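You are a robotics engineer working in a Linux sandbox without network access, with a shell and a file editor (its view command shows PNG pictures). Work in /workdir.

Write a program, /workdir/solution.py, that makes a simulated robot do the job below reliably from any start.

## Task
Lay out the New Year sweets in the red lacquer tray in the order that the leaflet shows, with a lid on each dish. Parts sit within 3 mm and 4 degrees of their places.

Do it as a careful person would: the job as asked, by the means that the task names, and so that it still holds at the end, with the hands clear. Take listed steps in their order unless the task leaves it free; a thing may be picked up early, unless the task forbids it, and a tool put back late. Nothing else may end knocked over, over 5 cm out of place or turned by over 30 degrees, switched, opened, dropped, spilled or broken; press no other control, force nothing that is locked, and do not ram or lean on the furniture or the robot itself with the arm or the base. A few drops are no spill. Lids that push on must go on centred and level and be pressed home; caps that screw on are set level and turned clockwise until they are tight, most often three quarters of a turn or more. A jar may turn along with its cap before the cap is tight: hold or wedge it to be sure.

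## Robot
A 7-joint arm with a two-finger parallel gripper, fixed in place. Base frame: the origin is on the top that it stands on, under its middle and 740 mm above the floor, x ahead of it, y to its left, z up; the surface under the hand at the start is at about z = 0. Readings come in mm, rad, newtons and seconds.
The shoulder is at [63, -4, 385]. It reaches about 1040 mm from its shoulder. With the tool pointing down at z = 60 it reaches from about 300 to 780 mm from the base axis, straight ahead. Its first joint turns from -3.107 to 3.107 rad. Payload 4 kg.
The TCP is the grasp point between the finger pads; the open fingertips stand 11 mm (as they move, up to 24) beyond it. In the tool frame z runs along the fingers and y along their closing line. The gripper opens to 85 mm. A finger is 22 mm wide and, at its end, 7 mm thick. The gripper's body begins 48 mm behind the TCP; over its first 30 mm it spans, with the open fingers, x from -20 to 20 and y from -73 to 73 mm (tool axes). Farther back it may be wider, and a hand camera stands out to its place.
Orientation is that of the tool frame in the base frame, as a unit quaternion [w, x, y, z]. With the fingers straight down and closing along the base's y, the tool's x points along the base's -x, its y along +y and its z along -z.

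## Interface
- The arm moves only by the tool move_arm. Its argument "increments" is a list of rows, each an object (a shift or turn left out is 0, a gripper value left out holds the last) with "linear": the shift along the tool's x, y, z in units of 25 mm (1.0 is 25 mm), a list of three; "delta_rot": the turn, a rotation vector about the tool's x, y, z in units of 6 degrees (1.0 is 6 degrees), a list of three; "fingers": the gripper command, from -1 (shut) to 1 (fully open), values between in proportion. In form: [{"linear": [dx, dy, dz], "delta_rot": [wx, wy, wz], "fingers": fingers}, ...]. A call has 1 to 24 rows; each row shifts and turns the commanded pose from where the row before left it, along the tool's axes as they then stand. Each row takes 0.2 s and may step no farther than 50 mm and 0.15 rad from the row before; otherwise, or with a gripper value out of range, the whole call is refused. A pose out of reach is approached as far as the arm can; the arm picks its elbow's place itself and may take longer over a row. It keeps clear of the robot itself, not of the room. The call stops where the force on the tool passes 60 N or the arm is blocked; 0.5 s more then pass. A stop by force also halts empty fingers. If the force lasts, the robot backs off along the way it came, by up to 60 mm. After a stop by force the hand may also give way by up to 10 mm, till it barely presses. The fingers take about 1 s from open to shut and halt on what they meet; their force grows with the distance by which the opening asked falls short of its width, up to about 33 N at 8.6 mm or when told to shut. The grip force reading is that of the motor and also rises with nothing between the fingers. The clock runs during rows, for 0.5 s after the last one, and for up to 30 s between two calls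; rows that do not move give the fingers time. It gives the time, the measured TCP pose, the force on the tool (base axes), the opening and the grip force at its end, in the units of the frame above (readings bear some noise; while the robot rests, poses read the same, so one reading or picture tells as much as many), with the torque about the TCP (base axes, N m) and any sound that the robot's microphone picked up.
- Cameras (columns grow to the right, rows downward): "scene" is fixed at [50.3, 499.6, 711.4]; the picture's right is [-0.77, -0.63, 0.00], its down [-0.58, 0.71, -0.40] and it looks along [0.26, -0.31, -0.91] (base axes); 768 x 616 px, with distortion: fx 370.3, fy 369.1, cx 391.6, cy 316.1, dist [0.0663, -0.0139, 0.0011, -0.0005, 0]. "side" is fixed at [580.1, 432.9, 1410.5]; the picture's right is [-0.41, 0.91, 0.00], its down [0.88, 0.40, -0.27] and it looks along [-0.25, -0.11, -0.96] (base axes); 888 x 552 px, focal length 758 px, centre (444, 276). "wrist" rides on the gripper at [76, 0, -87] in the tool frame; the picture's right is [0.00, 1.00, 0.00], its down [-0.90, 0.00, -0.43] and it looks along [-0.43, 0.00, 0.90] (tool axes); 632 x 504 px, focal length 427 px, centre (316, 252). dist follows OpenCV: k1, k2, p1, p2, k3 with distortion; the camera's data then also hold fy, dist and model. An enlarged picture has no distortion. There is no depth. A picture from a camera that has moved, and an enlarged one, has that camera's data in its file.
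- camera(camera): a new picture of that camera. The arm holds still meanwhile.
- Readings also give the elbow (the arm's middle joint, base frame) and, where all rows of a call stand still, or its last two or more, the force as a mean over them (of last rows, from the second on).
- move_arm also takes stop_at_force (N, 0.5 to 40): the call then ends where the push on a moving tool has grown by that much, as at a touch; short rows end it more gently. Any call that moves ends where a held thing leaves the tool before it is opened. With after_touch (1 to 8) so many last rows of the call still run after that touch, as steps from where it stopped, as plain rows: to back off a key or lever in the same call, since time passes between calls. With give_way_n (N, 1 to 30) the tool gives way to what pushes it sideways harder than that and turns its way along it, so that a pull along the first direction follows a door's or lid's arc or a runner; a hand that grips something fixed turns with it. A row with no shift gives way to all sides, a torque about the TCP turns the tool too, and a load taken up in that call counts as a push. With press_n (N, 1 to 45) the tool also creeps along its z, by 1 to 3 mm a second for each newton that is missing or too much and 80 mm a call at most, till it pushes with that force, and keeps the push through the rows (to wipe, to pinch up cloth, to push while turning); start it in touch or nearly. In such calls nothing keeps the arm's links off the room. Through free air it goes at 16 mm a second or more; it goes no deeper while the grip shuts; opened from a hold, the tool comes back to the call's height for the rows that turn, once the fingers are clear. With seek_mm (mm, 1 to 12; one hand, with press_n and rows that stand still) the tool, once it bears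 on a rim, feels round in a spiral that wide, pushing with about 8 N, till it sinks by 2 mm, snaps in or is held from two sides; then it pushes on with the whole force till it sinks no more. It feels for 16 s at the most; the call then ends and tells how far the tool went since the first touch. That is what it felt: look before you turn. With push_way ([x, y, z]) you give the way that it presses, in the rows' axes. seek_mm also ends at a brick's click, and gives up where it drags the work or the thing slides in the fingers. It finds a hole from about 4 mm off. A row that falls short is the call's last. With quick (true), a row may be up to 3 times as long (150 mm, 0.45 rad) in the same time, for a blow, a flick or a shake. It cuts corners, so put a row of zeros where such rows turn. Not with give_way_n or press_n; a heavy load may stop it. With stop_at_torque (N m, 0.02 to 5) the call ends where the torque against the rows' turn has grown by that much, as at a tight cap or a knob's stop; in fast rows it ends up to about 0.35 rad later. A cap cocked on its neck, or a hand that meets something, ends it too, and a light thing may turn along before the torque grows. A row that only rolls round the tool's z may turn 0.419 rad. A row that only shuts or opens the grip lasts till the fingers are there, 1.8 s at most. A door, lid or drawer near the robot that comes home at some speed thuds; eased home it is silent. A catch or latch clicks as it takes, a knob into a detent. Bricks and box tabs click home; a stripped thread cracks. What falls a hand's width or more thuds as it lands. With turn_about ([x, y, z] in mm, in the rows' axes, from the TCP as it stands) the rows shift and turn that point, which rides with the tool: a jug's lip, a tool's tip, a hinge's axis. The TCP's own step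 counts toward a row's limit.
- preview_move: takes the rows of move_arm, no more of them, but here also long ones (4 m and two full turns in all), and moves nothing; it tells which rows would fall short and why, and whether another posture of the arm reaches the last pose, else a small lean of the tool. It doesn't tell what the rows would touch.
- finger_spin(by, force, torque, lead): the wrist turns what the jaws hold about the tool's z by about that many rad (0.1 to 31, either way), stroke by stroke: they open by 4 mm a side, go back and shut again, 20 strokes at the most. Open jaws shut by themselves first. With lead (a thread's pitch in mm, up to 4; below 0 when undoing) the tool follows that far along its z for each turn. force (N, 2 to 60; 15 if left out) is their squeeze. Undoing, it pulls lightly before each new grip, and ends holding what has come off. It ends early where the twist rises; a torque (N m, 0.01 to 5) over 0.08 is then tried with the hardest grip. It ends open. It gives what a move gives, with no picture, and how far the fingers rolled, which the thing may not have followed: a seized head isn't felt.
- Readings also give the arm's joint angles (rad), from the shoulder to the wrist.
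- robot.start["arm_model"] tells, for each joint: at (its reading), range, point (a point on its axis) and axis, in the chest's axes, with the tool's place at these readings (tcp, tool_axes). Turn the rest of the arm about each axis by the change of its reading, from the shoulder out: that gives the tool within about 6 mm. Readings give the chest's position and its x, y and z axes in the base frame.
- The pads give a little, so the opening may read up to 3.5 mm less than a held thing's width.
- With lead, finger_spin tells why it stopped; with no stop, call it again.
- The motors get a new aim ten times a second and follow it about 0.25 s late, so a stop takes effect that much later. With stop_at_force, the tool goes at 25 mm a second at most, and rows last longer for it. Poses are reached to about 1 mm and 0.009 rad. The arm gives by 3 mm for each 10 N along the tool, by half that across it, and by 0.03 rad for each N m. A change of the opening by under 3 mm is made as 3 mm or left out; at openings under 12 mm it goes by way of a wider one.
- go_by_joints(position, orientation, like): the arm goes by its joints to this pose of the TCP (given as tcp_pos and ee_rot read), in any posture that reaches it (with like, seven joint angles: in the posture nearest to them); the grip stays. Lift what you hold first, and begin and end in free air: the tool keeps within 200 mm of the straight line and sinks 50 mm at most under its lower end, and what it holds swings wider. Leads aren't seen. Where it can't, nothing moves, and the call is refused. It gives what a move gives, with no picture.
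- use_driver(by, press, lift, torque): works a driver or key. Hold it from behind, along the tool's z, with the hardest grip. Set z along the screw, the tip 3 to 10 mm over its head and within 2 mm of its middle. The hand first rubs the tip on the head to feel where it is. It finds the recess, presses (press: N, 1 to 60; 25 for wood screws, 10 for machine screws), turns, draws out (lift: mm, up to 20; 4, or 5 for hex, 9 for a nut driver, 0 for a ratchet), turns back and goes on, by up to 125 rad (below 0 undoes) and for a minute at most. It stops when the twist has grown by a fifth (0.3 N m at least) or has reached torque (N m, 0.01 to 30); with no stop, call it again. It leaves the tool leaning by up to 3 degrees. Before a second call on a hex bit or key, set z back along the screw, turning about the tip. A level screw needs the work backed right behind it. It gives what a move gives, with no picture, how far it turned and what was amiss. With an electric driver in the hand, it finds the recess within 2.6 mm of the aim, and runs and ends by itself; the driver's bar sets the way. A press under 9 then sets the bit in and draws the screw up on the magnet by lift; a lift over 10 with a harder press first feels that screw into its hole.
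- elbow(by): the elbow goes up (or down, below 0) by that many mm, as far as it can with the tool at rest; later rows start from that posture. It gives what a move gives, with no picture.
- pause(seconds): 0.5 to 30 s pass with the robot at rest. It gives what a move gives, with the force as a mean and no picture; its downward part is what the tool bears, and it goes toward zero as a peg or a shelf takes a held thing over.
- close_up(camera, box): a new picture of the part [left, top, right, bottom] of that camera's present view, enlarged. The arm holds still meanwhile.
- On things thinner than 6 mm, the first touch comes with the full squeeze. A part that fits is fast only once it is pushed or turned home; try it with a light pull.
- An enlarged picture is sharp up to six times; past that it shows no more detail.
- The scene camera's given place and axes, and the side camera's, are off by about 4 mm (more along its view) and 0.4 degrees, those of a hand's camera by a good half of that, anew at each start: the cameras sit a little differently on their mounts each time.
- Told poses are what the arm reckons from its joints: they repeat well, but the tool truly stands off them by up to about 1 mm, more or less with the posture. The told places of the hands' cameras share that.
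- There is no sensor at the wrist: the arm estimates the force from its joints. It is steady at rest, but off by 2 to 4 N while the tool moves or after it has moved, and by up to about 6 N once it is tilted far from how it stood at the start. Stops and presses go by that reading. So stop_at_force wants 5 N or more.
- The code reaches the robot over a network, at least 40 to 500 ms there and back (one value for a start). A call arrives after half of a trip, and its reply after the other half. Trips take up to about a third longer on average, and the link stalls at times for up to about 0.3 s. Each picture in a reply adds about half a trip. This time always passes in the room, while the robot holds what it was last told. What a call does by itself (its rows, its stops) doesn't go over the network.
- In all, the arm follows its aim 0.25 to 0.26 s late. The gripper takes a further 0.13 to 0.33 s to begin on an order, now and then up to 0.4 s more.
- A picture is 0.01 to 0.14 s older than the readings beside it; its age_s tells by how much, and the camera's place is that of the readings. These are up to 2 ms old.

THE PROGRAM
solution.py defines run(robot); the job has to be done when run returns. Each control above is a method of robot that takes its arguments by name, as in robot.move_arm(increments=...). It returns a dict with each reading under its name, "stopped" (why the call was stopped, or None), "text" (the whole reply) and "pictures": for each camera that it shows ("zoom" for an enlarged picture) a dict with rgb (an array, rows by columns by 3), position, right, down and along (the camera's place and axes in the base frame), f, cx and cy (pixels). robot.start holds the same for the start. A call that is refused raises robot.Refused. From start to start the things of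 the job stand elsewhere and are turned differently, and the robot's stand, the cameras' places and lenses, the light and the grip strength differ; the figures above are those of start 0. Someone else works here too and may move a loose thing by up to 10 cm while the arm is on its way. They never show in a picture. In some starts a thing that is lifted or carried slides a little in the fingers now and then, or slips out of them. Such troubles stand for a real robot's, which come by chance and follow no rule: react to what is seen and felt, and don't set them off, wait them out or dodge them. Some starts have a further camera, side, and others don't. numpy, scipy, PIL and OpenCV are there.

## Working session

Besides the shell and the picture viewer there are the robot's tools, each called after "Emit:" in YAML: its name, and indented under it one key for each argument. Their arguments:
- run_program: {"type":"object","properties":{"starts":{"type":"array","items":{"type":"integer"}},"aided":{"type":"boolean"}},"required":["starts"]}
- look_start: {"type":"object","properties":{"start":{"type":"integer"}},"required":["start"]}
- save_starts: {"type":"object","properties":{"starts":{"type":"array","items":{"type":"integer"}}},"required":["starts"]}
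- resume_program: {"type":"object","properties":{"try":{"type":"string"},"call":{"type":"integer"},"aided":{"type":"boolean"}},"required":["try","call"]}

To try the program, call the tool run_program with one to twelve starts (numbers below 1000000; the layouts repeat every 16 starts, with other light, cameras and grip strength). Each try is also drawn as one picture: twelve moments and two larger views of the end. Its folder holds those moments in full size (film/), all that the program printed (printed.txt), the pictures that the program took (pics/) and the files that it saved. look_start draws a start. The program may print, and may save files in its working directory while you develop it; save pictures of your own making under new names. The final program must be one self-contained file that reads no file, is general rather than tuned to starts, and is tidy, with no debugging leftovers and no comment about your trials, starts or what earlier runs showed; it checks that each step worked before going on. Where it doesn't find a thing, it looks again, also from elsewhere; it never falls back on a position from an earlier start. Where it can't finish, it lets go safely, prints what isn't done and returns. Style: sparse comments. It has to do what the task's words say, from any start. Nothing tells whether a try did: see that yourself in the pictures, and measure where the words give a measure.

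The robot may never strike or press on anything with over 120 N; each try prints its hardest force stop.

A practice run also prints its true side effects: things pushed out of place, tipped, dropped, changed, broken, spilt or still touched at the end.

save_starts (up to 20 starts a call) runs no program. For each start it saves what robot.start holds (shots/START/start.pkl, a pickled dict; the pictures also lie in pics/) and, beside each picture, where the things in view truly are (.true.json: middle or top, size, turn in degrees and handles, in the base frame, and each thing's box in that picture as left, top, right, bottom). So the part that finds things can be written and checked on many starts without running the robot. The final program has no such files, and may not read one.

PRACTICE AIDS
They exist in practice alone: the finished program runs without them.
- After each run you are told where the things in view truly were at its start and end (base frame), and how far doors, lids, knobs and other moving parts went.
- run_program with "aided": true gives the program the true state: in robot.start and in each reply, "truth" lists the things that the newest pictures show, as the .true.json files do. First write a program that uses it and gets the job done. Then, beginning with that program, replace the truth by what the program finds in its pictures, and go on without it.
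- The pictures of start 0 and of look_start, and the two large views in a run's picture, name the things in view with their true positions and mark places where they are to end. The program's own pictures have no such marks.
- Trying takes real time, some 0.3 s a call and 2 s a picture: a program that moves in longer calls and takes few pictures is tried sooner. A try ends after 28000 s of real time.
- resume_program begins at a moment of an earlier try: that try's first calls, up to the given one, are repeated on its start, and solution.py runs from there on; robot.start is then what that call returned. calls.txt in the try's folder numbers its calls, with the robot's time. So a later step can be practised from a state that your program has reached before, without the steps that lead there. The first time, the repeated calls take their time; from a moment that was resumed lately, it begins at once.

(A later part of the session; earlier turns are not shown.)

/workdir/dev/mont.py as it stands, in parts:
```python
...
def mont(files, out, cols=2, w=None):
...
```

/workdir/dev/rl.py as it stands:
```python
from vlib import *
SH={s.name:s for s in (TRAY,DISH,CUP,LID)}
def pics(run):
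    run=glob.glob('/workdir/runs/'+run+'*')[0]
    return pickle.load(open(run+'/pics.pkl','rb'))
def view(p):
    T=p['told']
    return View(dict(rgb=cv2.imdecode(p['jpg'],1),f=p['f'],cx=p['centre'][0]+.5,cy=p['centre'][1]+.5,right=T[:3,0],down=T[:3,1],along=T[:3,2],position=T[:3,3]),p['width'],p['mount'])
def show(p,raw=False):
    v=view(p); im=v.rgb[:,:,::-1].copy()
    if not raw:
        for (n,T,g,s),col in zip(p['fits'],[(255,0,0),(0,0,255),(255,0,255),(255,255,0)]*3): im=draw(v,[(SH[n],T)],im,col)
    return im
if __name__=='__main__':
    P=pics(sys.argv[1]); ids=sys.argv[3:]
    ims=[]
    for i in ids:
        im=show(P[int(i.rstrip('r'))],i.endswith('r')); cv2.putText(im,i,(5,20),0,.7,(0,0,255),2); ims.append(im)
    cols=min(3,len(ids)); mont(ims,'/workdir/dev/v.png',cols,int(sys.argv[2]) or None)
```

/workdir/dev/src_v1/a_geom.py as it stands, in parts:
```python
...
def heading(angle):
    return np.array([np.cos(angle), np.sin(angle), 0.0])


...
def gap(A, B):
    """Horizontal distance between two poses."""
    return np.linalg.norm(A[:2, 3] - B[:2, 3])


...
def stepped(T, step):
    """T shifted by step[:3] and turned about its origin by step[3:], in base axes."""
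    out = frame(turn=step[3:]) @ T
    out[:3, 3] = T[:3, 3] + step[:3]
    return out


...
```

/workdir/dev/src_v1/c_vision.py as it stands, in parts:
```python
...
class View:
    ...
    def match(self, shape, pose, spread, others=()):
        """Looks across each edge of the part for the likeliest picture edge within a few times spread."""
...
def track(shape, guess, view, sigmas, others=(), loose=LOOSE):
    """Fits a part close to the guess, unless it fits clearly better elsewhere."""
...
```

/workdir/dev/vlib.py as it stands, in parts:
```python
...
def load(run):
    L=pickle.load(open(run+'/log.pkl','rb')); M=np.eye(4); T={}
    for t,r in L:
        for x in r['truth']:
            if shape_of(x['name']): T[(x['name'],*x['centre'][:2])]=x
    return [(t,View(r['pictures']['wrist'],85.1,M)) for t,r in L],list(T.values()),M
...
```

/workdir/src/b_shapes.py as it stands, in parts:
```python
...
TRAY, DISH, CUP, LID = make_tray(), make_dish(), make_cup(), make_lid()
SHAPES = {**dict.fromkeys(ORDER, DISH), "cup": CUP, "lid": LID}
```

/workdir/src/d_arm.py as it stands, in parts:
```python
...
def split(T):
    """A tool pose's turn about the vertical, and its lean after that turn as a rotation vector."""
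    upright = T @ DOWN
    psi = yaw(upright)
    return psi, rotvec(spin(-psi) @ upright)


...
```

Emit:
run_program:
  starts: [47,48]
  aided: true

```text
start 47: the program ran to its end; ended at 1428 s after 682 calls; force stops 0; side effects: none; picture: runs/011_start47/film.png
truly, at the start (base frame, mm): red lacquer tray middle [238.0, 218.0, 10.0], turned -2.0 degrees; white sweet dish middle [171.0, 603.0, 25.0], turned -128.0 degrees; clear petal lid middle [383.0, 24.0, 20.0], turned 60.0 degrees; orange sweet dish middle [341.0, 612.0, 25.0], turned -123.0 degrees; clear petal lid middle [310.0, -93.0, 20.0], turned -96.0 degrees; green sweet dish middle [236.0, 474.0, 25.0], turned 176.0 degrees; clear petal lid middle [285.0, -184.0, 20.0], turned 90.0 degrees; yellow sweet dish middle [379.0, 404.0, 25.0], turned -3.0 degrees; clear petal lid middle [194.0, -4.0, 20.0], turned -91.0 degrees; blue sweet dish middle [348.0, 505.0, 25.0], turned -91.0 degrees; clear petal lid middle [192.0, -92.0, 20.0], turned -91.0 degrees; gold lotus seed cup middle [143.0, 424.0, 37.0], turned -170.0 degrees; sweet tray leaflet middle [525.0, 370.0, 133.0], turned -90.0 degrees; dish lid board middle [259.0, -93.0, 4.0], turned -91.0 degrees
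truly, at the end (base frame, mm): red lacquer tray middle [237.0, 218.0, 10.0], turned -2.0 degrees; white sweet dish middle [176.0, 200.0, 27.0], turned -163.0 degrees; clear petal lid middle [276.0, 268.0, 50.0], turned 54.0 degrees; orange sweet dish middle [236.0, 154.0, 27.0], turned -92.0 degrees; clear petal lid middle [309.0, -94.0, 20.0], turned -96.0 degrees; green sweet dish middle [297.0, 196.0, 27.0], turned -20.0 degrees; clear petal lid middle [285.0, -184.0, 20.0], turned 90.0 degrees; yellow sweet dish middle [276.0, 268.0, 27.0], turned 52.0 degrees; clear petal lid middle [194.0, -4.0, 20.0], turned -91.0 degrees; blue sweet dish middle [201.0, 271.0, 27.0], turned 124.0 degrees; clear petal lid middle [192.0, -92.0, 20.0], turned -91.0 degrees; gold lotus seed cup middle [170.0, 204.0, 65.0], turned 37.0 degrees; dish lid board middle [259.0, -93.0, 4.0], turned -91.0 degrees; yellow t-shirt middle [294.0, -370.0, 37.0], its own corners (two of the hem, then the upper outer ends) [[290.0, -291.0, 6.0], [298.0, -363.0, 6.0], [196.0, -419.0, 6.0], [371.0, -315.0, 6.0]], the middle of its top edge [271.0, -454.0, 10.0], 21% lying open; blue washing trug middle [285.0, -367.0, 43.0], turned 180.0 degrees
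Trying again: dropped on purpose
Trying again: dropped on purpose
Trying again: dropped on purpose
Trying again: dropped on purpose
Trying again: the cup is not to be found
Trying again: the cup is not to be found
Trying again: stopped in row 3: the force on the tool changed by as much as was asked; the commanded pose now lies on the row's line, as far along as the tool got
Trying again: stopped in row 3: the force on the tool changed by as much as was asked; the commanded pose now lies on the row's line, as far along as the tool got
Trying again: dropped on purpose
Trying again: the arm fell short
Trying again: the arm fell short
Trying again: the arm fell short
Trying again: the arm fell short
Trying again: the arm fell short
Trying again: the arm fell short
Not done: cup, lid on white dish, lid on orange dish, lid on green dish, lid on yellow dish, lid on blue dish

start 48: the program ran to its end; ended at 2682 s after 1332 calls; force stops 0; side effects: none; picture: runs/011_start48/film.png
truly, at the start (base frame, mm): red lacquer tray middle [307.0, 270.0, 10.0], turned -97.0 degrees; white sweet dish middle [194.0, 659.0, 25.0], turned 179.0 degrees; clear petal lid middle [420.0, 78.0, 20.0], turned -50.0 degrees; orange sweet dish middle [319.0, 676.0, 25.0], turned 109.0 degrees; clear petal lid middle [401.0, -39.0, 20.0], turned 99.0 degrees; green sweet dish middle [241.0, 545.0, 25.0], turned -82.0 degrees; clear petal lid middle [358.0, -134.0, 20.0], turned -92.0 degrees; yellow sweet dish middle [353.0, 444.0, 25.0], turned -76.0 degrees; clear petal lid middle [217.0, 41.0, 20.0], turned -102.0 degrees; blue sweet dish middle [374.0, 564.0, 25.0], turned -82.0 degrees; clear petal lid middle [231.0, -75.0, 20.0], turned 55.0 degrees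; gold lotus seed cup middle [253.0, 458.0, 39.0], turned -82.0 degrees; sweet dish board middle [307.0, 555.0, 4.0], turned -82.0 degrees
truly, at the end (base frame, mm): red lacquer tray middle [307.0, 270.0, 10.0], turned -97.0 degrees; white sweet dish middle [245.0, 278.0, 27.0], turned 173.0 degrees; clear petal lid middle [283.0, 215.0, 50.0], turned -115.0 degrees; orange sweet dish middle [282.0, 214.0, 27.0], turned -115.0 degrees; clear petal lid middle [348.0, 142.0, 12.0], turned -101.0 degrees; green sweet dish middle [354.0, 516.0, 25.0], turned -84.0 degrees; clear petal lid middle [361.0, 298.0, 53.0], turned 24.0 degrees; yellow sweet dish middle [361.0, 302.0, 27.0], turned 29.0 degrees; clear petal lid middle [219.0, 44.0, 20.0], turned -105.0 degrees; blue sweet dish middle [375.0, 580.0, 25.0], turned -84.0 degrees; clear petal lid middle [245.0, 278.0, 50.0], turned 173.0 degrees; gold lotus seed cup middle [308.0, 271.0, 41.0], turned -74.0 degrees; sweet tray leaflet middle [564.0, 427.0, 133.0], turned -90.0 degrees; dish lid board middle [294.0, -44.0, 4.0], turned -92.0 degrees; sweet dish board middle [307.0, 555.0, 4.0], turned -82.0 degrees
 the green dish is not to be found
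Trying again: the fingers did not get down round the yellow dish
Trying again: dropped on purpose
Trying again: the fingers did not get down round the blue dish
Trying again: the fingers did not get down round the blue dish
Trying again: the fingers did not get down round the blue dish
Trying again: the fingers did not get down round the blue dish
Trying again: the fingers did not get down round the blue dish
Trying again: the fingers did not get down round the blue dish
Trying again: the fingers did not get down round the blue dish
Trying again: the fingers did not get down round the blue dish
Trying again: dropped on purpose
Trying again: dropped on purpose
Trying again: dropped on purpose
Trying again: dropped on purpose
Trying again: dropped on purpose
Trying again: dropped on purpose
Trying again: stopped in row 3: the force on the tool changed by as much as was asked; the commanded pose now lies on the row's line, as far along as the tool got
Trying again: stopped in row 4: the force on the tool changed by as much as was asked; the commanded pose now lies on the row's line, as far along as the tool got
Trying again: dropped on purpose
Trying again: stopped in row 3: the force on the tool changed by as much as was asked; the commanded pose now lies on the row's line, as far along as the tool got
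Trying again: stopped in row 3: the force on the tool changed by as much as was asked; the commanded pose now lies on the row's line, as far along as the tool got
Trying again: stopped in row 3: the force on the tool changed by as much as was asked; the commanded pose now lies on the row's line, as far along as the tool got
Trying again: stopped in row 3: the force on the tool changed by as much as was asked; the commanded pose now lies on the row's line, as far along as the tool got
Trying again: stopped in row 3: the force on the tool changed by as much as was asked; the commanded pose now lies on the row's line, as far along as the tool got
Trying again: stopped in row 3: the force on the tool changed by as much as was asked; the commanded pose now lies on the row's line, as far along as the tool got
Trying again: stopped in row 4: the force on the tool changed by as much as was asked; the commanded pose now lies on the row's line, as far along as the tool got
Trying again: the lid on orange dish does not sit right
Not done: green dish, blue dish, lid on orange dish, lid on green dish, lid on yellow dish, lid on blue dish
```

```bash
cd /workdir; grep -n "DROP\|TROUBLE\|ROUND\|true\|PLAN\|SET\|SURVEY" runs/011_start47/log.txt | cut -c1-260
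```

```text
2:SURVEY tray [ 237.37  216.33   -0.01 -163.35    0.  ] mount [-0.45 -0.99 -1.14  0.03 -0.03 -0.01] pics 16 cpu 107
14:PLAN white [ 168.78  600.22    9.24 -128.18    1.42] -> white (-27.0, 0, 26.5) lean 0.1 margins 79 22 roll -2.1 -2.3 crowd [0.] [0.8]
25:DROP white [ 163.19  238.39   86.99 -163.44    0.25]
26:TROUBLE dropped on purpose
30:ROUND white [ 163.19  238.39   86.99 -163.44    0.25] lost False pics 22 cpu 174
32:    true [('red', [238.0, 218.0, 10.0], -2.0, 0), ('white', [164.0, 247.0, 36.0], -165.0, 4)]
33:PLAN white [ 161.34  244.99   19.45 -164.54    3.38] -> white (-27.0, 0, 26.5) lean 0.1 margins 59 22 roll -2.4 -2.3 crowd [0.] [11.6]
60:SET white [ 0.34  0.61  0.   -0.48  0.  ] t 179.6 cpu 226
61:PLAN orange [ 338.25  609.07    8.26 -123.39    1.78] -> orange (0, 0, 21) lean -0.1 margins 62 9 roll -1.7 -0.7 crowd [0.] [1.2]
89:SET orange [ 0.9  -0.    0.   -0.02  0.  ] t 219.1 cpu 276
90:PLAN green [232.33 471.39   8.79 176.89   0.74] -> green (0, 0, 21) lean 0.0 margins 222 57 roll 0.3 -2.6 crowd [0.4] [1.3]
101:DROP green [309.25 263.69  58.89   8.01   0.32]
102:TROUBLE dropped on purpose
106:ROUND green [309.25 263.69  58.89   8.01   0.32] lost False pics 40 cpu 331
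108:    true [('red', [238.0, 218.0, 10.0], -2.0, 0), ('green', [320.0, 302.0, 28.0], 43.0, 30)]
109:PLAN green [312.02 295.3   12.67  43.07  29.26] -> green (-27.0, 0, 26.5) lean 0.0 margins 187 43 roll 1.5 0.5 crowd [0.3] [1.]
137:SET green [ 0.23 -0.99  0.   -0.14  0.  ] t 309.4 cpu 379
138:PLAN yellow [375.65 402.74   7.8   -3.27   0.72] -> yellow (0, 0, 21) lean 0.0 margins 217 92 roll 0.6 1.6 crowd [2.3] [1.3]
166:SET yellow [-0.58 -0.37  0.   -0.27  0.  ] t 346.0 cpu 422
167:PLAN blue [344.49 504.68   6.68 -90.66   0.38] -> blue (0, 0, 21) lean 0.0 margins 147 53 roll 2.1 -0.5 crowd [0.] [1.4]
178:DROP blue [185.88 342.34  60.26 165.88   0.08]
179:TROUBLE dropped on purpose
183:ROUND blue [185.88 342.34  60.26 165.88   0.08] lost False pics 58 cpu 465
186:    true [('yellow', [277.0, 267.0, 27.0], 52.0, 0), ('blue', [226.0, 411.0, 25.0], -150.0, 0), ('gold', [142.0, 424.0, 37.0], -170.0, 16)]
187:PLAN blue [ 223.72  409.01    7.73 -149.54    0.54] -> blue (0, 0, 21) lean 0.05 margins 181 39 roll 0.9 -0.5 crowd [0.5] [1.3]
215:SET blue [-0.96  0.31  0.    0.06  0.  ] t 422.8 cpu 512
216:PLAN cup [147.45 421.62   6.28  -0.29  15.27] -> cup (0, 0, 42.0) lean -0.05 margins 176 43 roll 1.5 -0.6 crowd [0.] [3.3]
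231:DROP cup [236.73 216.16  61.08 -43.26   0.05]
232:TROUBLE dropped on purpose
236:ROUND cup [236.73 216.16  61.08 -43.26   0.05] lost True pics 71 cpu 560
237:    true [('red', [238.0, 218.0, 10.0], -2.0, 0), ('white', [177.0, 199.0, 27.0], -164.0, 0), ('orange', [237.0, 153.0, 27.0], -92.0, 0), ('green', [298.0, 195.0, 27.0], -20.0, 0), ('yellow', [277.0, 267.0, 27.0], 52.0, 0), ('blue', [201.0, 270.0, 27.0], 1
238:SURVEY tray [ 235.3   213.81    0.   -166.49    0.  ] mount [-0.45 -0.99 -1.14  0.03 -0.03 -0.01] pics 106 cpu 908
244:TROUBLE the cup is not to be found
248:SURVEY tray [ 235.99  214.84    0.   -166.02    0.  ] mount [-0.45 -0.99 -1.14  0.03 -0.03 -0.01] pics 141 cpu 1267
254:TROUBLE the cup is not to be found
258:SURVEY tray [ 236.15  215.26    0.01 -165.75    0.  ] mount [-0.45 -0.99 -1.14  0.03 -0.03 -0.01] pics 176 cpu 1607
264:PLAN lid [381.79  23.33   8.07  60.84   0.73] -> lid on blue (0, 0, 10.7) lean 0.0 margins 71 52 roll -0.3 -0.3 crowd [0.] [0.5]
279:TROUBLE stopped in row 3: the force on the tool changed by as much as was asked; the commanded pose now lies on the row's line, as far along as the tool got
286:ROUND lid [382.    24.46   8.51  61.27   0.05] lost False pics 183 cpu 1692
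289:    true [('clear', [382.0, 23.0, 20.0], 61.0, 0)]
290:PLAN lid [380.49  23.65   8.51  61.31   0.77] -> lid on blue (0, 0, 10.7) lean 0.0 margins 72 53 roll -0.9 -0.7 crowd [0.] [0.5]
305:TROUBLE stopped in row 3: the force on the tool changed by as much as was asked; the commanded pose now lies on the row's line, as far along as the tool got
312:ROUND lid [381.09  23.84   6.97  61.65   0.26] lost False pics 190 cpu 1765
315:    true [('clear', [379.0, 20.0, 20.0], 62.0, 0)]
316:PLAN lid [377.53  20.31   8.46  61.71   0.53] -> lid on yellow (0, 0, 10.7) lean 0.0 margins 68 92 roll 2.3 1.3 crowd [0.] [0.5]
334:DROP lid [274.82 267.09  52.31  52.63   0.16]
335:TROUBLE dropped on purpose
339:ROUND lid [274.82 267.09  52.31  52.63   0.16] lost True pics 198 cpu 1818
340:    true [('red', [237.0, 218.0, 10.0], -2.0, 0), ('white', [176.0, 200.0, 27.0], -163.0, 0), ('clear', [276.0, 268.0, 50.0], 54.0, 0), ('orange', [236.0, 154.0, 27.0], -92.0, 0), ('green', [297.0, 196.0, 27.0], -20.0, 0), ('yellow', [276.0, 268.0, 27.0], 
341:SURVEY tray [ 236.04  216.67    0.02 -163.04    0.  ] mount [-0.45 -0.99 -1.14  0.03 -0.03 -0.01] pics 233 cpu 2154
346:PLAN lid [308.97 -92.87   7.87 -95.42   2.38] -> lid on blue (0, 0, 10.7) lean 0.0 margins 21 51 roll 0.1 2.4 crowd [0.] [0.5]
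358:TROUBLE the arm fell short
366:TROUBLE the arm fell short
371:TROUBLE the arm fell short
376:TROUBLE the arm fell short
381:TROUBLE the arm fell short
386:TROUBLE the arm fell short
```

```bash
cd /workdir && grep -n "DROP\|TROUBLE\|ROUND\|true\|SURVEY" runs/011_start48/log.txt | grep -v "dropped on" | cut -c1-230 | awk 'NR<=75'
```

```text
2:SURVEY tray [307.52 270.77   0.02 173.22   0.  ] mount [-0.18  0.91  2.34 -0.05 -0.    0.  ] pics 16 cpu 95
69:TROUBLE the tray is not where it was
73:SURVEY tray [306.59 271.47   0.03 173.34   0.  ] mount [-0.18  0.91  2.34 -0.05 -0.    0.  ] pics 41 cpu 286
94:DROP green [399.43 400.79  69.8  -63.7    0.63]
99:ROUND green [399.43 400.79  69.8  -63.7    0.63] lost True pics 47 cpu 356
101:    true [('green', [355.0, 504.0, 37.0], -63.0, 90), ('yellow', [354.0, 443.0, 25.0], -76.0, 0)]
102:SURVEY tray [306.8  271.33   0.05 173.28   0.  ] mount [-0.18  0.91  2.34 -0.05 -0.    0.  ] pics 82 cpu 759
111:TROUBLE the green dish is not to be found
115:SURVEY tray [306.65 271.2    0.02 173.35   0.  ] mount [-0.18  0.91  2.34 -0.05 -0.    0.  ] pics 117 cpu 1201
124:TROUBLE the green dish is not to be found
128:SURVEY tray [306.77 271.31   0.08 173.28   0.  ] mount [-0.18  0.91  2.34 -0.05 -0.    0.  ] pics 152 cpu 1605
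144:TROUBLE the fingers did not get down round the yellow dish
148:ROUND yellow [354.35 443.18   7.77 -76.57   0.  ] lost False pics 157 cpu 1667
152:    true [('green', [353.0, 516.0, 25.0], -83.0, 0), ('yellow', [355.0, 441.0, 25.0], -72.0, 0), ('gold', [253.0, 458.0, 39.0], -82.0, 0)]
164:DROP yellow [351.06 372.6   60.55 119.03   0.19]
169:ROUND yellow [351.06 372.6   60.55 119.03   0.19] lost False pics 163 cpu 1716
172:    true [('red', [307.0, 270.0, 10.0], -97.0, 0), ('yellow', [355.0, 388.0, 33.0], 148.0, 9)]
209:TROUBLE the fingers did not get down round the blue dish
213:ROUND blue [374.19 575.47   7.96 -85.75   0.  ] lost False pics 174 cpu 1799
215:    true [('green', [353.0, 517.0, 25.0], -83.0, 0), ('blue', [374.0, 577.0, 25.0], -85.0, 0)]
223:TROUBLE the fingers did not get down round the blue dish
227:ROUND blue [374.76 577.87   8.09 -85.34   0.  ] lost False pics 179 cpu 1827
229:    true [('green', [354.0, 517.0, 25.0], -83.0, 0), ('blue', [374.0, 577.0, 25.0], -85.0, 0)]
237:TROUBLE the fingers did not get down round the blue dish
241:ROUND blue [374.88 577.7    7.89 -85.41   0.  ] lost False pics 184 cpu 1854
243:    true [('green', [355.0, 518.0, 25.0], -83.0, 0), ('blue', [374.0, 578.0, 25.0], -85.0, 0)]
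251:TROUBLE the fingers did not get down round the blue dish
255:ROUND blue [375.11 578.07   8.15 -85.06   0.  ] lost False pics 189 cpu 1892
257:    true [('green', [355.0, 519.0, 25.0], -83.0, 0), ('blue', [374.0, 578.0, 25.0], -85.0, 0)]
265:TROUBLE the fingers did not get down round the blue dish
269:ROUND blue [374.42 579.03   8.42 -85.02   0.  ] lost False pics 194 cpu 1921
271:    true [('green', [354.0, 517.0, 25.0], -84.0, 0), ('blue', [375.0, 580.0, 25.0], -84.0, 0)]
279:TROUBLE the fingers did not get down round the blue dish
283:ROUND blue [375.43 580.21   8.21 -84.48   0.  ] lost False pics 199 cpu 1958
285:    true [('green', [354.0, 517.0, 25.0], -84.0, 0), ('blue', [375.0, 580.0, 25.0], -84.0, 0)]
293:TROUBLE the fingers did not get down round the blue dish
297:ROUND blue [375.16 581.02   8.   -84.32   0.  ] lost False pics 204 cpu 1987
299:    true [('green', [355.0, 517.0, 25.0], -84.0, 0), ('blue', [375.0, 580.0, 25.0], -84.0, 0)]
307:TROUBLE the fingers did not get down round the blue dish
311:ROUND blue [375.2  580.11   8.08 -84.46   0.  ] lost False pics 209 cpu 2021
313:    true [('green', [354.0, 516.0, 25.0], -84.0, 0), ('blue', [375.0, 580.0, 25.0], -84.0, 0)]
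354:DROP lid [421.75 212.71  75.94  -6.27   0.11]
359:ROUND lid [421.75 212.71  75.94  -6.27   0.11] lost False pics 221 cpu 2110
361:    true [('clear', [436.0, 129.0, 12.0], -28.0, 2), ('yellow', [361.0, 302.0, 27.0], 29.0, 0)]
373:DROP lid [310.8  185.16  81.34  48.17   0.13]
378:ROUND lid [310.8  185.16  81.34  48.17   0.13] lost True pics 227 cpu 2151
380:    true [('red', [307.0, 270.0, 10.0], -97.0, 0), ('white', [244.0, 278.0, 27.0], 173.0, 0), ('orange', [282.0, 214.0, 27.0], -115.0, 0), ('clear', [348.0, 142.0, 12.0], -101.0, 148), ('gold', [308.0, 271.0, 41.0], -74.0, 0)]
381:SURVEY tray [306.84 271.28   0.03 173.14   0.  ] mount [-0.18  0.91  2.34 -0.05 -0.    0.  ] pics 262 cpu 2510
398:DROP lid [ 357.28 -133.11   58.98  -92.01    1.26]
403:ROUND lid [ 357.28 -133.11   58.98  -92.01    1.26] lost False pics 268 cpu 2575
406:    true [('clear', [359.0, -131.0, 20.0], -91.0, 0)]
418:DROP lid [326.89 283.64  92.35  29.48   0.04]
423:ROUND lid [326.89 283.64  92.35  29.48   0.04] lost True pics 274 cpu 2626
424:    true [('red', [307.0, 270.0, 10.0], -97.0, 0), ('white', [244.0, 278.0, 27.0], 173.0, 0), ('orange', [282.0, 214.0, 27.0], -115.0, 0), ('clear', [361.0, 296.0, 53.0], 25.0, 18), ('yellow', [361.0, 302.0, 27.0], 29.0, 0), (
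425:SURVEY tray [306.58 270.97   0.03 172.69   0.  ] mount [-0.18  0.91  2.34 -0.05 -0.    0.  ] pics 309 cpu 2971
446:DROP lid [361.54 302.08  64.22  28.91   0.2 ]
451:ROUND lid [361.54 302.08  64.22  28.91   0.2 ] lost False pics 316 cpu 3044
453:    true [('red', [307.0, 270.0, 10.0], -97.0, 0), ('white', [244.0, 278.0, 27.0], 173.0, 0), ('clear', [417.0, 333.0, 18.0], 31.0, 17), ('orange', [282.0, 214.0, 27.0], -115.0, 0), ('clear', [361.0, 296.0, 53.0], 25.0, 18), (
465:DROP lid [360.34 426.47  69.2   -4.12  13.2 ]
470:ROUND lid [360.34 426.47  69.2   -4.12  13.2 ] lost False pics 322 cpu 3088
473:    true [('clear', [406.0, 369.0, 12.0], 20.0, 0), ('green', [354.0, 516.0, 25.0], -84.0, 0)]
493:TROUBLE stopped in row 3: the force on the tool changed by as much as was asked; the commanded pose now lies on the row's line, as far along as the tool got
501:ROUND lid [406.65 369.87  -0.99  19.54   1.66] lost False pics 330 cpu 3165
503:    true [('clear', [407.0, 370.0, 12.0], 20.0, 0), ('clear', [361.0, 297.0, 53.0], 25.0, 17), ('yellow', [361.0, 302.0, 27.0], 29.0, 0)]
523:TROUBLE stopped in row 4: the force on the tool changed by as much as was asked; the commanded pose now lies on the row's line, as far along as the tool got
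531:ROUND lid [407.69 370.05  -0.48  20.14   0.16] lost False pics 338 cpu 3242
533:    true [('clear', [407.0, 371.0, 12.0], 21.0, 0), ('clear', [361.0, 297.0, 53.0], 25.0, 17), ('yellow', [361.0, 302.0, 27.0], 29.0, 0)]
545:DROP lid [335.35 291.27  88.94  28.59   0.2 ]
550:ROUND lid [335.35 291.27  88.94  28.59   0.2 ] lost False pics 344 cpu 3288
552:    true [('red', [307.0, 270.0, 10.0], -97.0, 0), ('white', [244.0, 278.0, 27.0], 173.0, 0), ('clear', [396.0, 366.0, 12.0], 30.0, 0), ('orange', [282.0, 214.0, 27.0], -115.0, 0), ('clear', [361.0, 297.0, 53.0], 25.0, 17), ('
572:TROUBLE stopped in row 3: the force on the tool changed by as much as was asked; the commanded pose now lies on the row's line, as far along as the tool got
580:ROUND lid [397.5  367.08  -0.36  28.9    0.29] lost False pics 352 cpu 3358
582:    true [('clear', [397.0, 368.0, 12.0], 29.0, 0), ('clear', [361.0, 297.0, 53.0], 24.0, 17), ('yellow', [361.0, 302.0, 27.0], 29.0, 0)]
656:TROUBLE stopped in row 3: the force on the tool changed by as much as was asked; the commanded pose now lies on the row's line, as far along as the tool got
664:ROUND lid [ 216.66   41.28    7.97 -102.07    0.22] lost False pics 372 cpu 3551
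```

```bash
cd /workdir && sed -n '58,72p;88,95p' runs/011_start48/log.txt | cut -c1-200; echo; sed -n '346,372p' runs/011_start47/log.txt | cut -c1-220; grep -n "fell\|short" runs/011_start47/calls.txt | head -3 | cut -c1-400; cd dev; python - <<'E'
from rl import *
A=pics('011_start47'); B=pics('011_start48')
ims=[]
for P,ids in ((A,(38,69,196)),(B,(45,155,225,272,27,26))):
    for i in ids:
        im=show(P[i],i not in (26,27)); cv2.putText(im,str(i),(5,20),0,.7,(0,0,255),2); ims.append(im)
mont(ims,'/workdir/dev/v.png',3,600)
E
```

```text
    mv n4 t140 [282.7 213.7  80.9] miss [-0.1  0.8 -0.1] [0.3 0.1 0.1] F [2. 0. 1.] w 56.8 q [ 0.  -0.6 -0.5] 
  fit pic26 dish [ 281.28  213.87   39.85 -114.76    0.32] score 0.99 share 0.79 d [ 0. -0. -0.] [ 0. -0. -0.] err [ 0.27 -0.23 -0.15 -0.76  0.32]
  fit pic26 tray [307.38 270.03  -0.12 173.16   0.  ] score 0.74 share 0.40 d [-0.  0.  0.] [ 0. -0.  0.] err [ 0.38  0.03 -0.12  0.16  0.  ]
    mv n3 t142 [282.8 213.1  69.2] miss [0.  0.2 0.1] [ 0.2 -0.1  0.1] F [1. 0. 1.] w 56.8 q [ 0.  -0.6 -0.5] 
    mv n2 t143 [283.1 212.9  64.9] miss [ 0.3 -0.  -0.7] [ 0.2 -0.1  0.1] F [ 1. -1.  0.] w 56.8 q [-0.  -0.6 -0.5] 
    mv n2 t144 [282.9 212.9  63. ] miss [ 0.1 -0.   0.4] [-0.5 -0.1 -0.5] F [ 0. -0. -0.] w 56.8 q [ 0.  -0.6 -0.5] 
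    mv n10 t147 [282.6 212.   51.3] miss [-0.2 -0.9  5.2] [ 0. -0. -0.] F [0. 0. 1.] w 56.8 q [-0.  -0.6 -0.5] stopped in row 9: the force on the tool changed by as much as was asked; the commanded po
    mv n1 t148 [283.4 212.8  51.1] miss [ 0.8  0.8 -0.2] [ 0.  0. -0.] F [0. 0. 0.] w 67.2 q [-0.  -0.6 -0.5] 
    mv n5 t150 [282.4 213.1  81.3] miss [-0.8  0.5  0.2] [ 0.  0. -0.] F [ 1.  0. -1.] w 67.2 q [ 0.1 -0.6 -0.5] 
    mv n3 t151 [264.7 221.5 149.2] miss [ 0.1 -0.3  0.3] [0. 0. 0.] F [ 2.  0. -0.] w 67.2 q [ 0.2 -0.5 -0.7] 
  fit pic27 tray [307.27 270.34   0.06 173.14   0.  ] score 0.50 share 0.51 d [-0.1  0.3  0.2] [ 0.  0. -0.] err [0.27 0.34 0.06 0.14 0.  ]
TROUBLE the tray is not where it was
    mv n1 t153 [265.  221.4 148.9] miss [ 0.3 -0.2 -0.2] [0. 0. 0.] F [ 2.  0. -0.] w 67.2 q [ 0.2 -0.5 -0.7] 
    mv n1 t154 [264.9 221.4 148.9] miss [-0. -0. -0.] [0. 0. 0.] F [ 2.  0. -0.] w 77.2 q [ 0.2 -0.5 -0.7] 
    mv n8 t157 [264.6 221.6 208.7] miss [-0.3  0.2 -0.2] [0. 0. 0.] F [ 0.  2. -1.] w 77.2 q [ 0.3 -0.3 -0.8] 
    mv n2 t236 [242.7 545.2  70.2] miss [0.2 0.2 0.2] [-0.1 -0.   0.1] F [-1. -0.  1.] w 68.0 q [ 0.1 -0.2 -1. ] 
    mv n7 t238 [242.9 545.6  49. ] miss [0.4 0.6 0. ] [-0.   0.  -0.3] F [ 1. -0.  1.] w 68.0 q [ 0.1 -0.2 -1. ] 
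    mv n1 t239 [242.9 545.6  49.1] miss [0.1 0.1 0.1] [-0.   0.  -0.2] F [ 1. -0.  2.] w 57.1 q [ 0.1 -0.2 -1. ] 
    mv n5 t241 [242.6 545.   79.1] miss [-0.3 -0.6  0. ] [-0.   0.  -0.1] F [ 0.  0. -3.] w 57.1 q [ 0.1 -0.2 -1. ] 
  fit pic43 dish [241.4  544.39  38.26 -82.17   0.2 ] score 0.98 share 0.82 d [-0.3 -0.8  0.1] [ 0.2 -0.1  0.2] err [ 0.36 -0.68  0.26 -0.17  0.2 ]
    mv n3 t243 [242.8 544.9 111.2] miss [ 0.1 -0.2  0.1] [-0.   0.  -0.1] F [ 1.  1. -4.] w 57.1 q [ 0.1 -0.2 -1. ] 
DROP green [399.43 400.79  69.8  -63.7    0.63]
TROUBLE dropped on purpose

PLAN lid [308.97 -92.87   7.87 -95.42   2.38] -> lid on blue (0, 0, 10.7) lean 0.0 margins 21 51 roll 0.1 2.4 crowd [0.] [0.5]
    mv n11 t1362 [281.7 -87.9 137.6] miss [-0.2  0.5 -0.5] [-0.2  0.2  0.3] F [1. 0. 0.] w 30.0 q [ 0.5 -1.   1.1] 
  fit pic233 lid [310.16 -92.39   7.69 -95.28   0.  ] score 0.98 share 1.00 d [ 1.2  0.5 -0.2] [-2.4  0.2  0.1] err [ 0.16  0.61 -0.81  0.72  0.  ]
    mv n6 t1367 [310.  -92.6  69. ] miss [-0.2 -0.2  0. ] [-0.1  0.  -0.1] F [ 1. -1. -2.] w 30.0 q [-0.3 -1.3  1.3] 
  fit pic234 lid [310.13 -92.39   7.21 -95.23   0.  ] score 0.98 share 1.00 d [-0.   0.  -0.5] [-0. -0.  0.] err [ 0.13  0.61 -1.29  0.77  0.  ]
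    mv n2 t1369 [309.3 -92.7  61.8] miss [-0.8 -0.3 -0.7] [-0.1  0.  -0.2] F [ 1.  0. -1.] w 30.0 q [-0.3 -1.2  1.2] 
    mv n6 t1371 [310.2 -91.8  41.9] miss [ 0.1  0.6 -0.3] [ 0.   0.  -0.2] F [ 0. -0. -1.] w 30.0 q [-0.4 -1.1  1.1] 
    mv n1 t1373 [310.2 -91.8  42. ] miss [0.  0.1 0. ] [-0.1  0.  -0.1] F [ 0. -0. -1.] w 14.0 q [-0.4 -1.1  1.1] 
    mv n5 t1374 [310.5 -92.2  73. ] miss [ 0.3 -0.4  1. ] [-0.1  0.  -0.1] F [ 1. -0. -1.] w 14.0 q [-0.3 -1.3  1.3] 
  fit pic235 lid [310.7  -92.68  38.31 -95.41   0.  ] score 0.97 share 0.60 d [0.2 0.3 0.2] [ 0.  -0.1 -0. ] err [-0.32  0.34 -0.19  0.59  0.  ]
    mv n2 t1376 [310.1 -91.4  92.3] miss [-0.3  0.7 -0.3] [-0.  0. -0.] F [-0.  1. -1.] w 14.0 q [-0.3 -1.7  1.7] 
    mv n29 t1381 [379.1 115.6 110.7] miss [ 143.1 -165.1  -14.8] [   0.3    0.1 -103.7] F [-1.  1. -1.] w 14.0 q [-1.8 -1.6  3.1] the arm fell short
TROUBLE the arm fell short
    mv n1 t1382 [379.1 115.5 110.9] miss [ 0.  -0.1  0.2] [0. 0. 0.] F [-1.  1. -1.] w 14.0 q [-1.8 -1.6  3.1] 
    mv n16 t1386 [309.3 -92.5  92.4] miss [-0.5  0.1 -0.3] [-0.3  0.3  0. ] F [ 1.  1. -0.] w 14.0 q [-1.6 -1.6  1.5] 
    mv n4 t1388 [310.2 -92.2  66.6] miss [ 0.4  0.4 -0.1] [-0.1  0.2  0. ] F [ 0.  0. -1.] w 14.0 q [-1.6 -1.5  1.5] 
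    mv n10 t1390 [310.  -92.6  42. ] miss [-0.1 -0.3 15.4] [-0.   0.1  0. ] F [-0. -0. -0.] w 14.0 q [-1.5 -1.4  1.5] stopped in row 8: the force on the tool changed by as much as was asked; the commanded pos
    mv n1 t1392 [310.  -92.7  42. ] miss [ 0.  -0.1  0. ] [-0.  0. -0.] F [ 0. -0. -1.] w 24.4 q [-1.5 -1.4  1.5] 
    mv n8 t1395 [310.  -92.3 102.1] miss [0.  0.4 0.1] [ 0.1 -0.  -0. ] F [-0. -0. -1.] w 24.4 q [-1.7 -1.6  1.5] 
    mv n14 t1402 [350.9 -83.  223.1] miss [-10.2  -2.1 -25.8] [ -4.6   1.2 -18.7] F [ 0.  0. -1.] w 85.2 q [-2.4 -1.9  3.1] the arm fell short
TROUBLE the arm fell short
    mv n1 t1402 [351.  -83.1 223.1] miss [ 0.1 -0.1  0. ] [-0.1 -0.1 -0. ] F [ 1.  0. -1.] w 85.2 q [-2.4 -1.9  3.1] 
    mv n1 t1403 [350.9 -83.  223.1] miss [-0.1  0.1  0. ] [-0.1 -0.  -0. ] F [ 0.  0. -1.] w 85.2 q [-2.4 -1.9  3.1] 
    mv n8 t1406 [361.7 -90.1 276.6] miss [-5.8  5.4 -6.5] [-0.2  0.2  0. ] F [ 1. -1. -0.] w 85.2 q [-2.5 -2.   3.1] the arm fell short
    mv n4 t1408 [361.7 -89.  276.1] miss [ 0.6 -8.1 27.2] [ -4.8   1.2 -18.7] F [ 1. -2. -0.] w 85.2 q [-2.5 -2.   3.1] the arm fell short
TROUBLE the arm fell short
    mv n1 t1409 [361.7 -89.1 276.2] miss [ 0.  -0.1  0.1] [-0. -0.  0.] F [ 2. -2. -0.] w 85.2 q [-2.5 -2.   3.1] 
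```

View /workdir/dev/v.png

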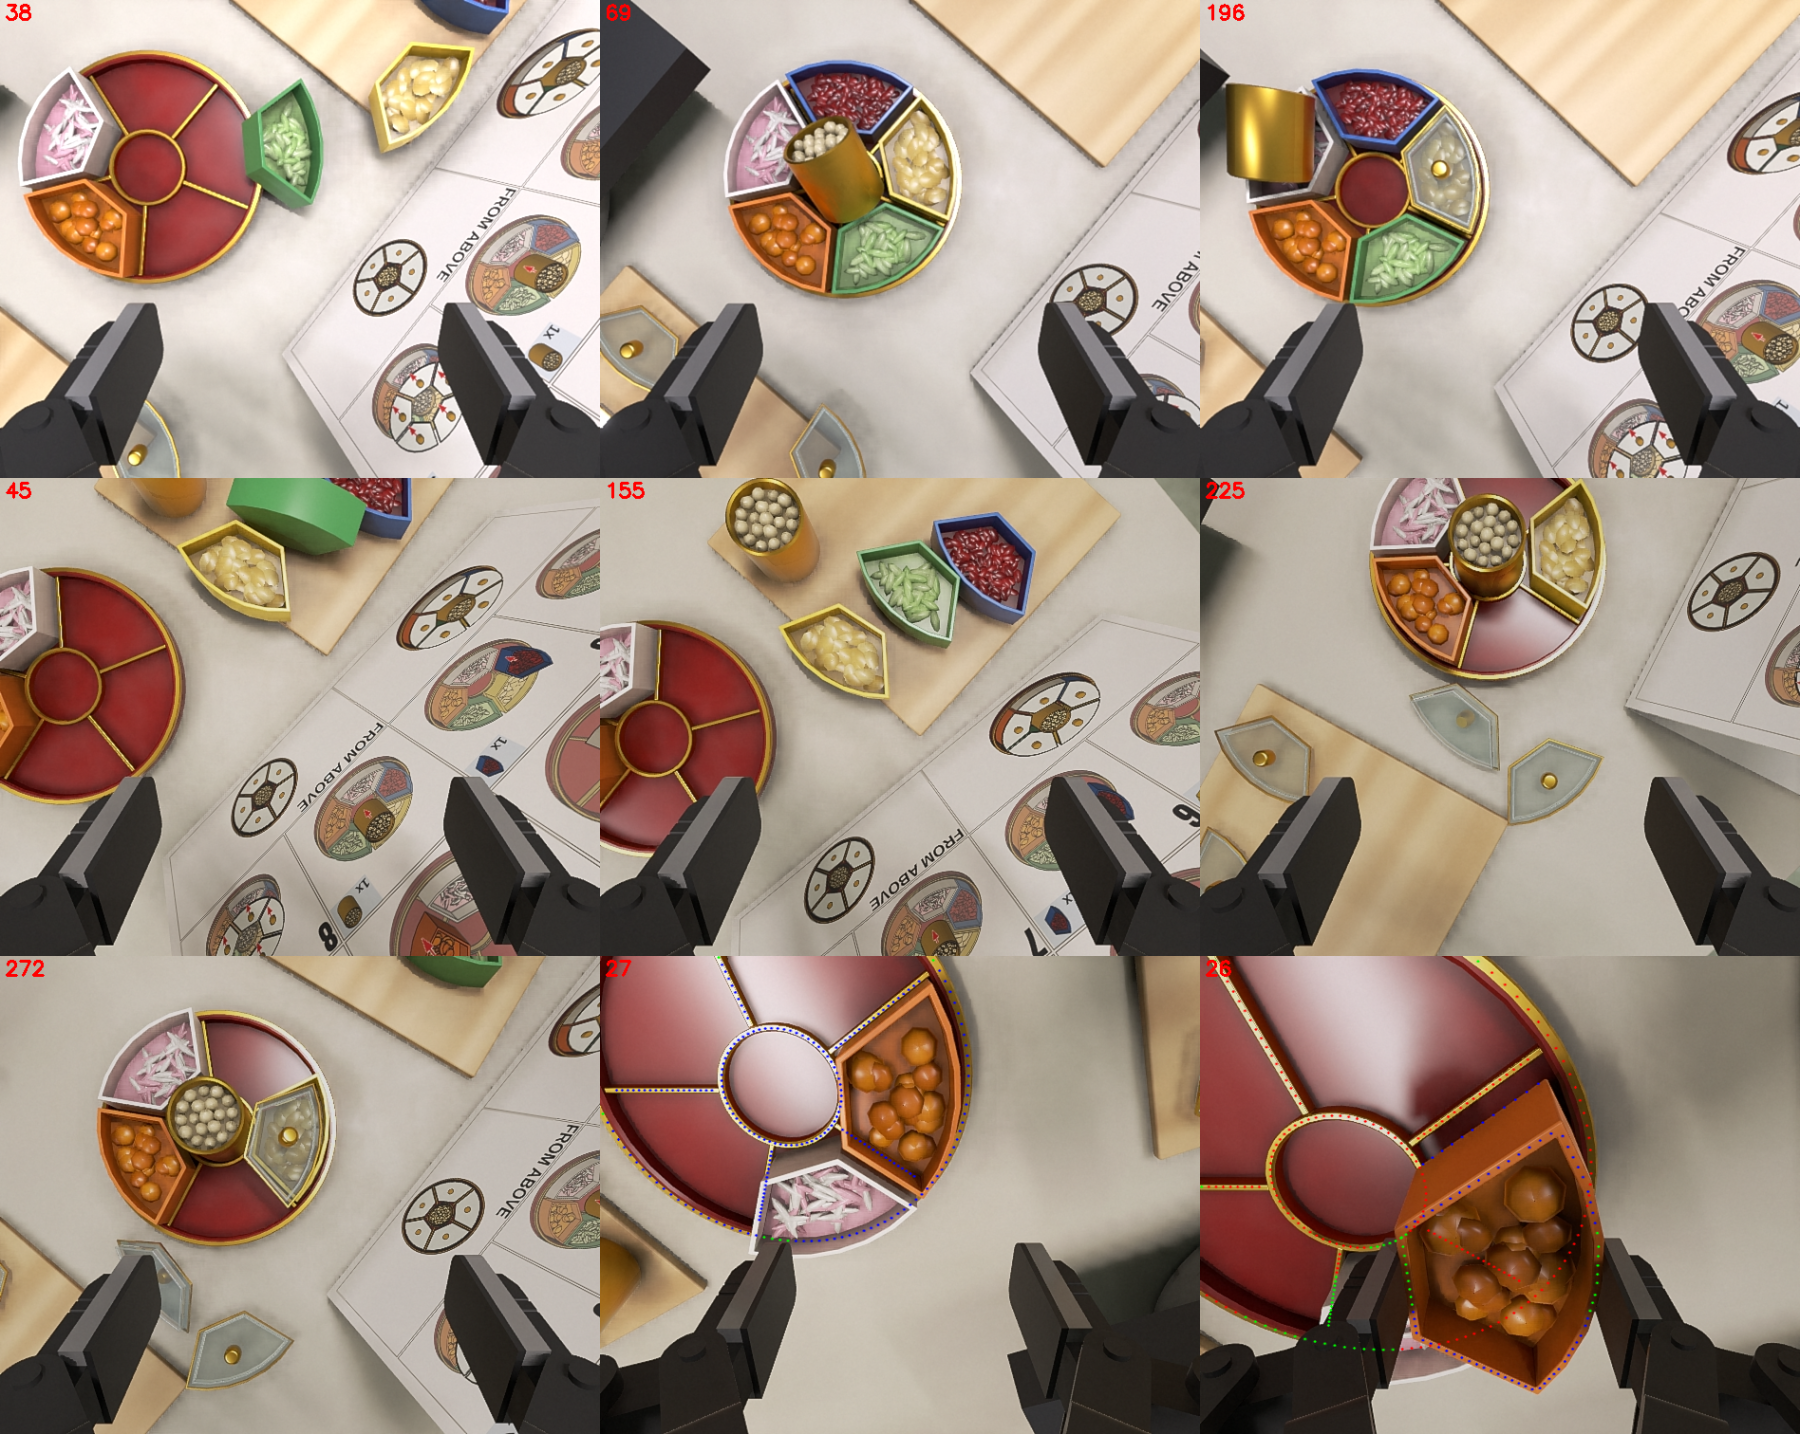

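```bash
cd /workdir
python - <<'E'
import pickle,numpy as np,glob,re
s=pickle.load(open('/workdir/shots/0/start.pkl','rb'))
m=s['arm_model']
for j in (m['joints'] if 'joints' in m else m): print(j)
import collections
for r in sorted(glob.glob('/workdir/runs/0[01][189]_start*/log.txt')):
    d=collections.defaultdict(list)
    for l in open(r):
        x=re.match(r'  fit pic\d+ (\w+) .*score ([\d.]+) share ([\d.]+)',l)
        if x: d[x[1]].append(float(x[2]))
    print(r[14:25],{k:np.sort(v)[:4].tolist() for k,v in d.items()})
E
sed -n 1,12p runs/011_start47/calls.txt | cut -c1-200
```

```text
at
range
point
axis
slides
tcp
tool_axes
008_start16 {'dish': [0.74, 0.83, 0.83, 0.85], 'tray': [0.7, 0.72, 0.8, 0.81], 'cup': [0.8, 0.8, 0.81, 0.82], 'lid': [0.76, 0.76, 0.85, 0.87]}
009_start31 {'dish': [0.71, 0.84, 0.86, 0.87], 'tray': [0.64, 0.65, 0.68, 0.68], 'cup': [0.73, 0.74, 0.82, 0.82], 'lid': [0.53, 0.62, 0.68, 0.74]}
009_start33 {'dish': [0.78, 0.87, 0.88, 0.89], 'tray': [0.6, 0.65, 0.66, 0.66], 'cup': [0.73, 0.74, 0.75, 0.8], 'lid': [0.58, 0.61, 0.66, 0.72]}
009_start34 {'dish': [0.79, 0.79, 0.85, 0.86], 'tray': [0.69, 0.72, 0.73, 0.75], 'cup': [0.71, 0.76, 0.81, 0.85], 'lid': [0.54, 0.57, 0.76, 0.83]}
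009_start35 {'dish': [0.77, 0.82, 0.86, 0.91], 'tray': [0.52, 0.55, 0.58, 0.61], 'cup': [0.63, 0.7, 0.71, 0.73], 'lid': [0.51, 0.59, 0.61, 0.69]}
011_start47 {'dish': [0.75, 0.79, 0.82, 0.96], 'tray': [0.62, 0.66, 0.68, 0.71], 'cup': [0.79, 0.82, 0.85, 0.93], 'lid': [0.83, 0.84, 0.91, 0.91]}
011_start48 {'dish': [0.69, 0.73, 0.74, 0.76], 'tray': [0.5, 0.59, 0.69, 0.74], 'cup': [0.75, 0.76, 0.79, 0.8], 'lid': [0.71, 0.73, 0.73, 0.74]}
1 1.4 s move_arm
2 2.5 s move_arm
3 6.7 s move_arm
4 8.3 s elbow
5 8.5 s camera
6 11.1 s move_arm
7 11.3 s camera
8 13.1 s move_arm
9 13.3 s camera
10 15.1 s move_arm
11 15.3 s camera
12 17.3 s move_arm
```

```bash
cd /workdir/dev && cat > t5.py <<'E'
from rl import *
rng=np.random.default_rng(0); out=[]
for run in ('011_start48','009_start35','009_start33'):
    P=pics(run); k=0
    for p in P:
        for n,T,g,s in p['fits']:
            if n=='tray' and k<14:
                k+=1; v=view(p)
                others=[(SHAPES[a.split()[0]],b) for a,b in p['seated'].items() if not a.startswith('lid')]
                if p['held']: others.append((SHAPES[p['held']],v.tool@p['in_hand']))
                d=rng.uniform(6,60); G=stepped(T,np.r_[d*heading(rng.uniform(0,7)),0,0,rng.normal(0,.1)])
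                f=track(TRAY,G,v,(2,2,1,1e-4,1e-4,.02),others,(10,10,1,1e-4,1e-4,.2))
                out.append((round(d),round(gap(f.pose,T),1),round(f.score,2),round(s,2)))
print(sorted(out))
E
time python t5.py | sed 's/np.float64//g'
```

```text
[(7, (0.0), np.float32(0.73), np.float32(0.73)), (7, (0.0), np.float32(0.84), np.float32(0.85)), (7, (0.3), np.float32(0.84), np.float32(0.85)), (10, (0.2), np.float32(0.81), np.float32(0.82)), (11, (0.1), np.float32(0.94), np.float32(0.93)), (12, (0.0), np.float32(0.87), np.float32(0.87)), (13, (0.0), np.float32(0.95), np.float32(0.94)), (15, (0.1), np.float32(0.57), np.float32(0.5)), (17, (22.1), np.float32(0.33), np.float32(0.61)), (19, (0.0), np.float32(0.84), np.float32(0.83)), (19, (0.1), np.float32(0.59), np.float32(0.58)), (19, (18.7), np.float32(0.25), np.float32(0.66)), (20, (0.1), np.float32(0.75), np.float32(0.76)), (22, (22.2), np.float32(0.27), np.float32(0.96)), (24, (24.1), np.float32(0.18), np.float32(0.63)), (25, (0.1), np.float32(0.76), np.float32(0.81)), (28, (27.9), np.float32(0.12), np.float32(0.55)), (30, (29.8), np.float32(0.14), np.float32(0.83)), (32, (32.3), np.float32(0.18), np.float32(0.69)), (37, (37.3), np.float32(0.24), np.float32(0.67)), (38, (38.1), np.float32(0.14), np.float32(0.86)), (39, (38.7), np.float32(0.11), np.float32(0.94)), (39, (39.1), np.float32(0.11), np.float32(0.71)), (39, (39.3), np.float32(0.13), np.float32(0.93)), (40, (40.3), np.float32(0.17), np.float32(0.81)), (43, (43.1), np.float32(0.16), np.float32(0.87)), (44, (44.5), np.float32(0.16), np.float32(0.74)), (45, (44.9), np.float32(0.16), np.float32(0.84)), (45, (55.7), np.float32(0.33), np.float32(0.75)), (47, (46.9), np.float32(0.13), np.float32(0.95)), (48, (48.4), np.float32(0.21), np.float32(0.88)), (49, (49.0), np.float32(0.17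), np.float32(0.52)), (52, (52.2), np.float32(0.14), np.float32(0.74)), (54, (53.8), np.float32(0.23), np.float32(0.65)), (54, (53.9), np.float32(0.13), np.float32(0.77)), (56, (56.4), np.float32(0.14), np.float32(0.84)), (56, (56.5), np.float32(0.16), np.float32(0.59)), (56, (56.5), np.float32(0.17), np.float32(0.75)), (58, (57.8), np.float32(0.16), np.float32(0.6)), (58, (58.0), np.float32(0.2), np.float32(0.84)), (59, (59.1), np.float32(0.14), np.float32(0.77)), (60, (61.3), np.float32(0.29), np.float32(0.85))]
real	0m35.358s
user	0m34.413s
sys	0m0.514s
```

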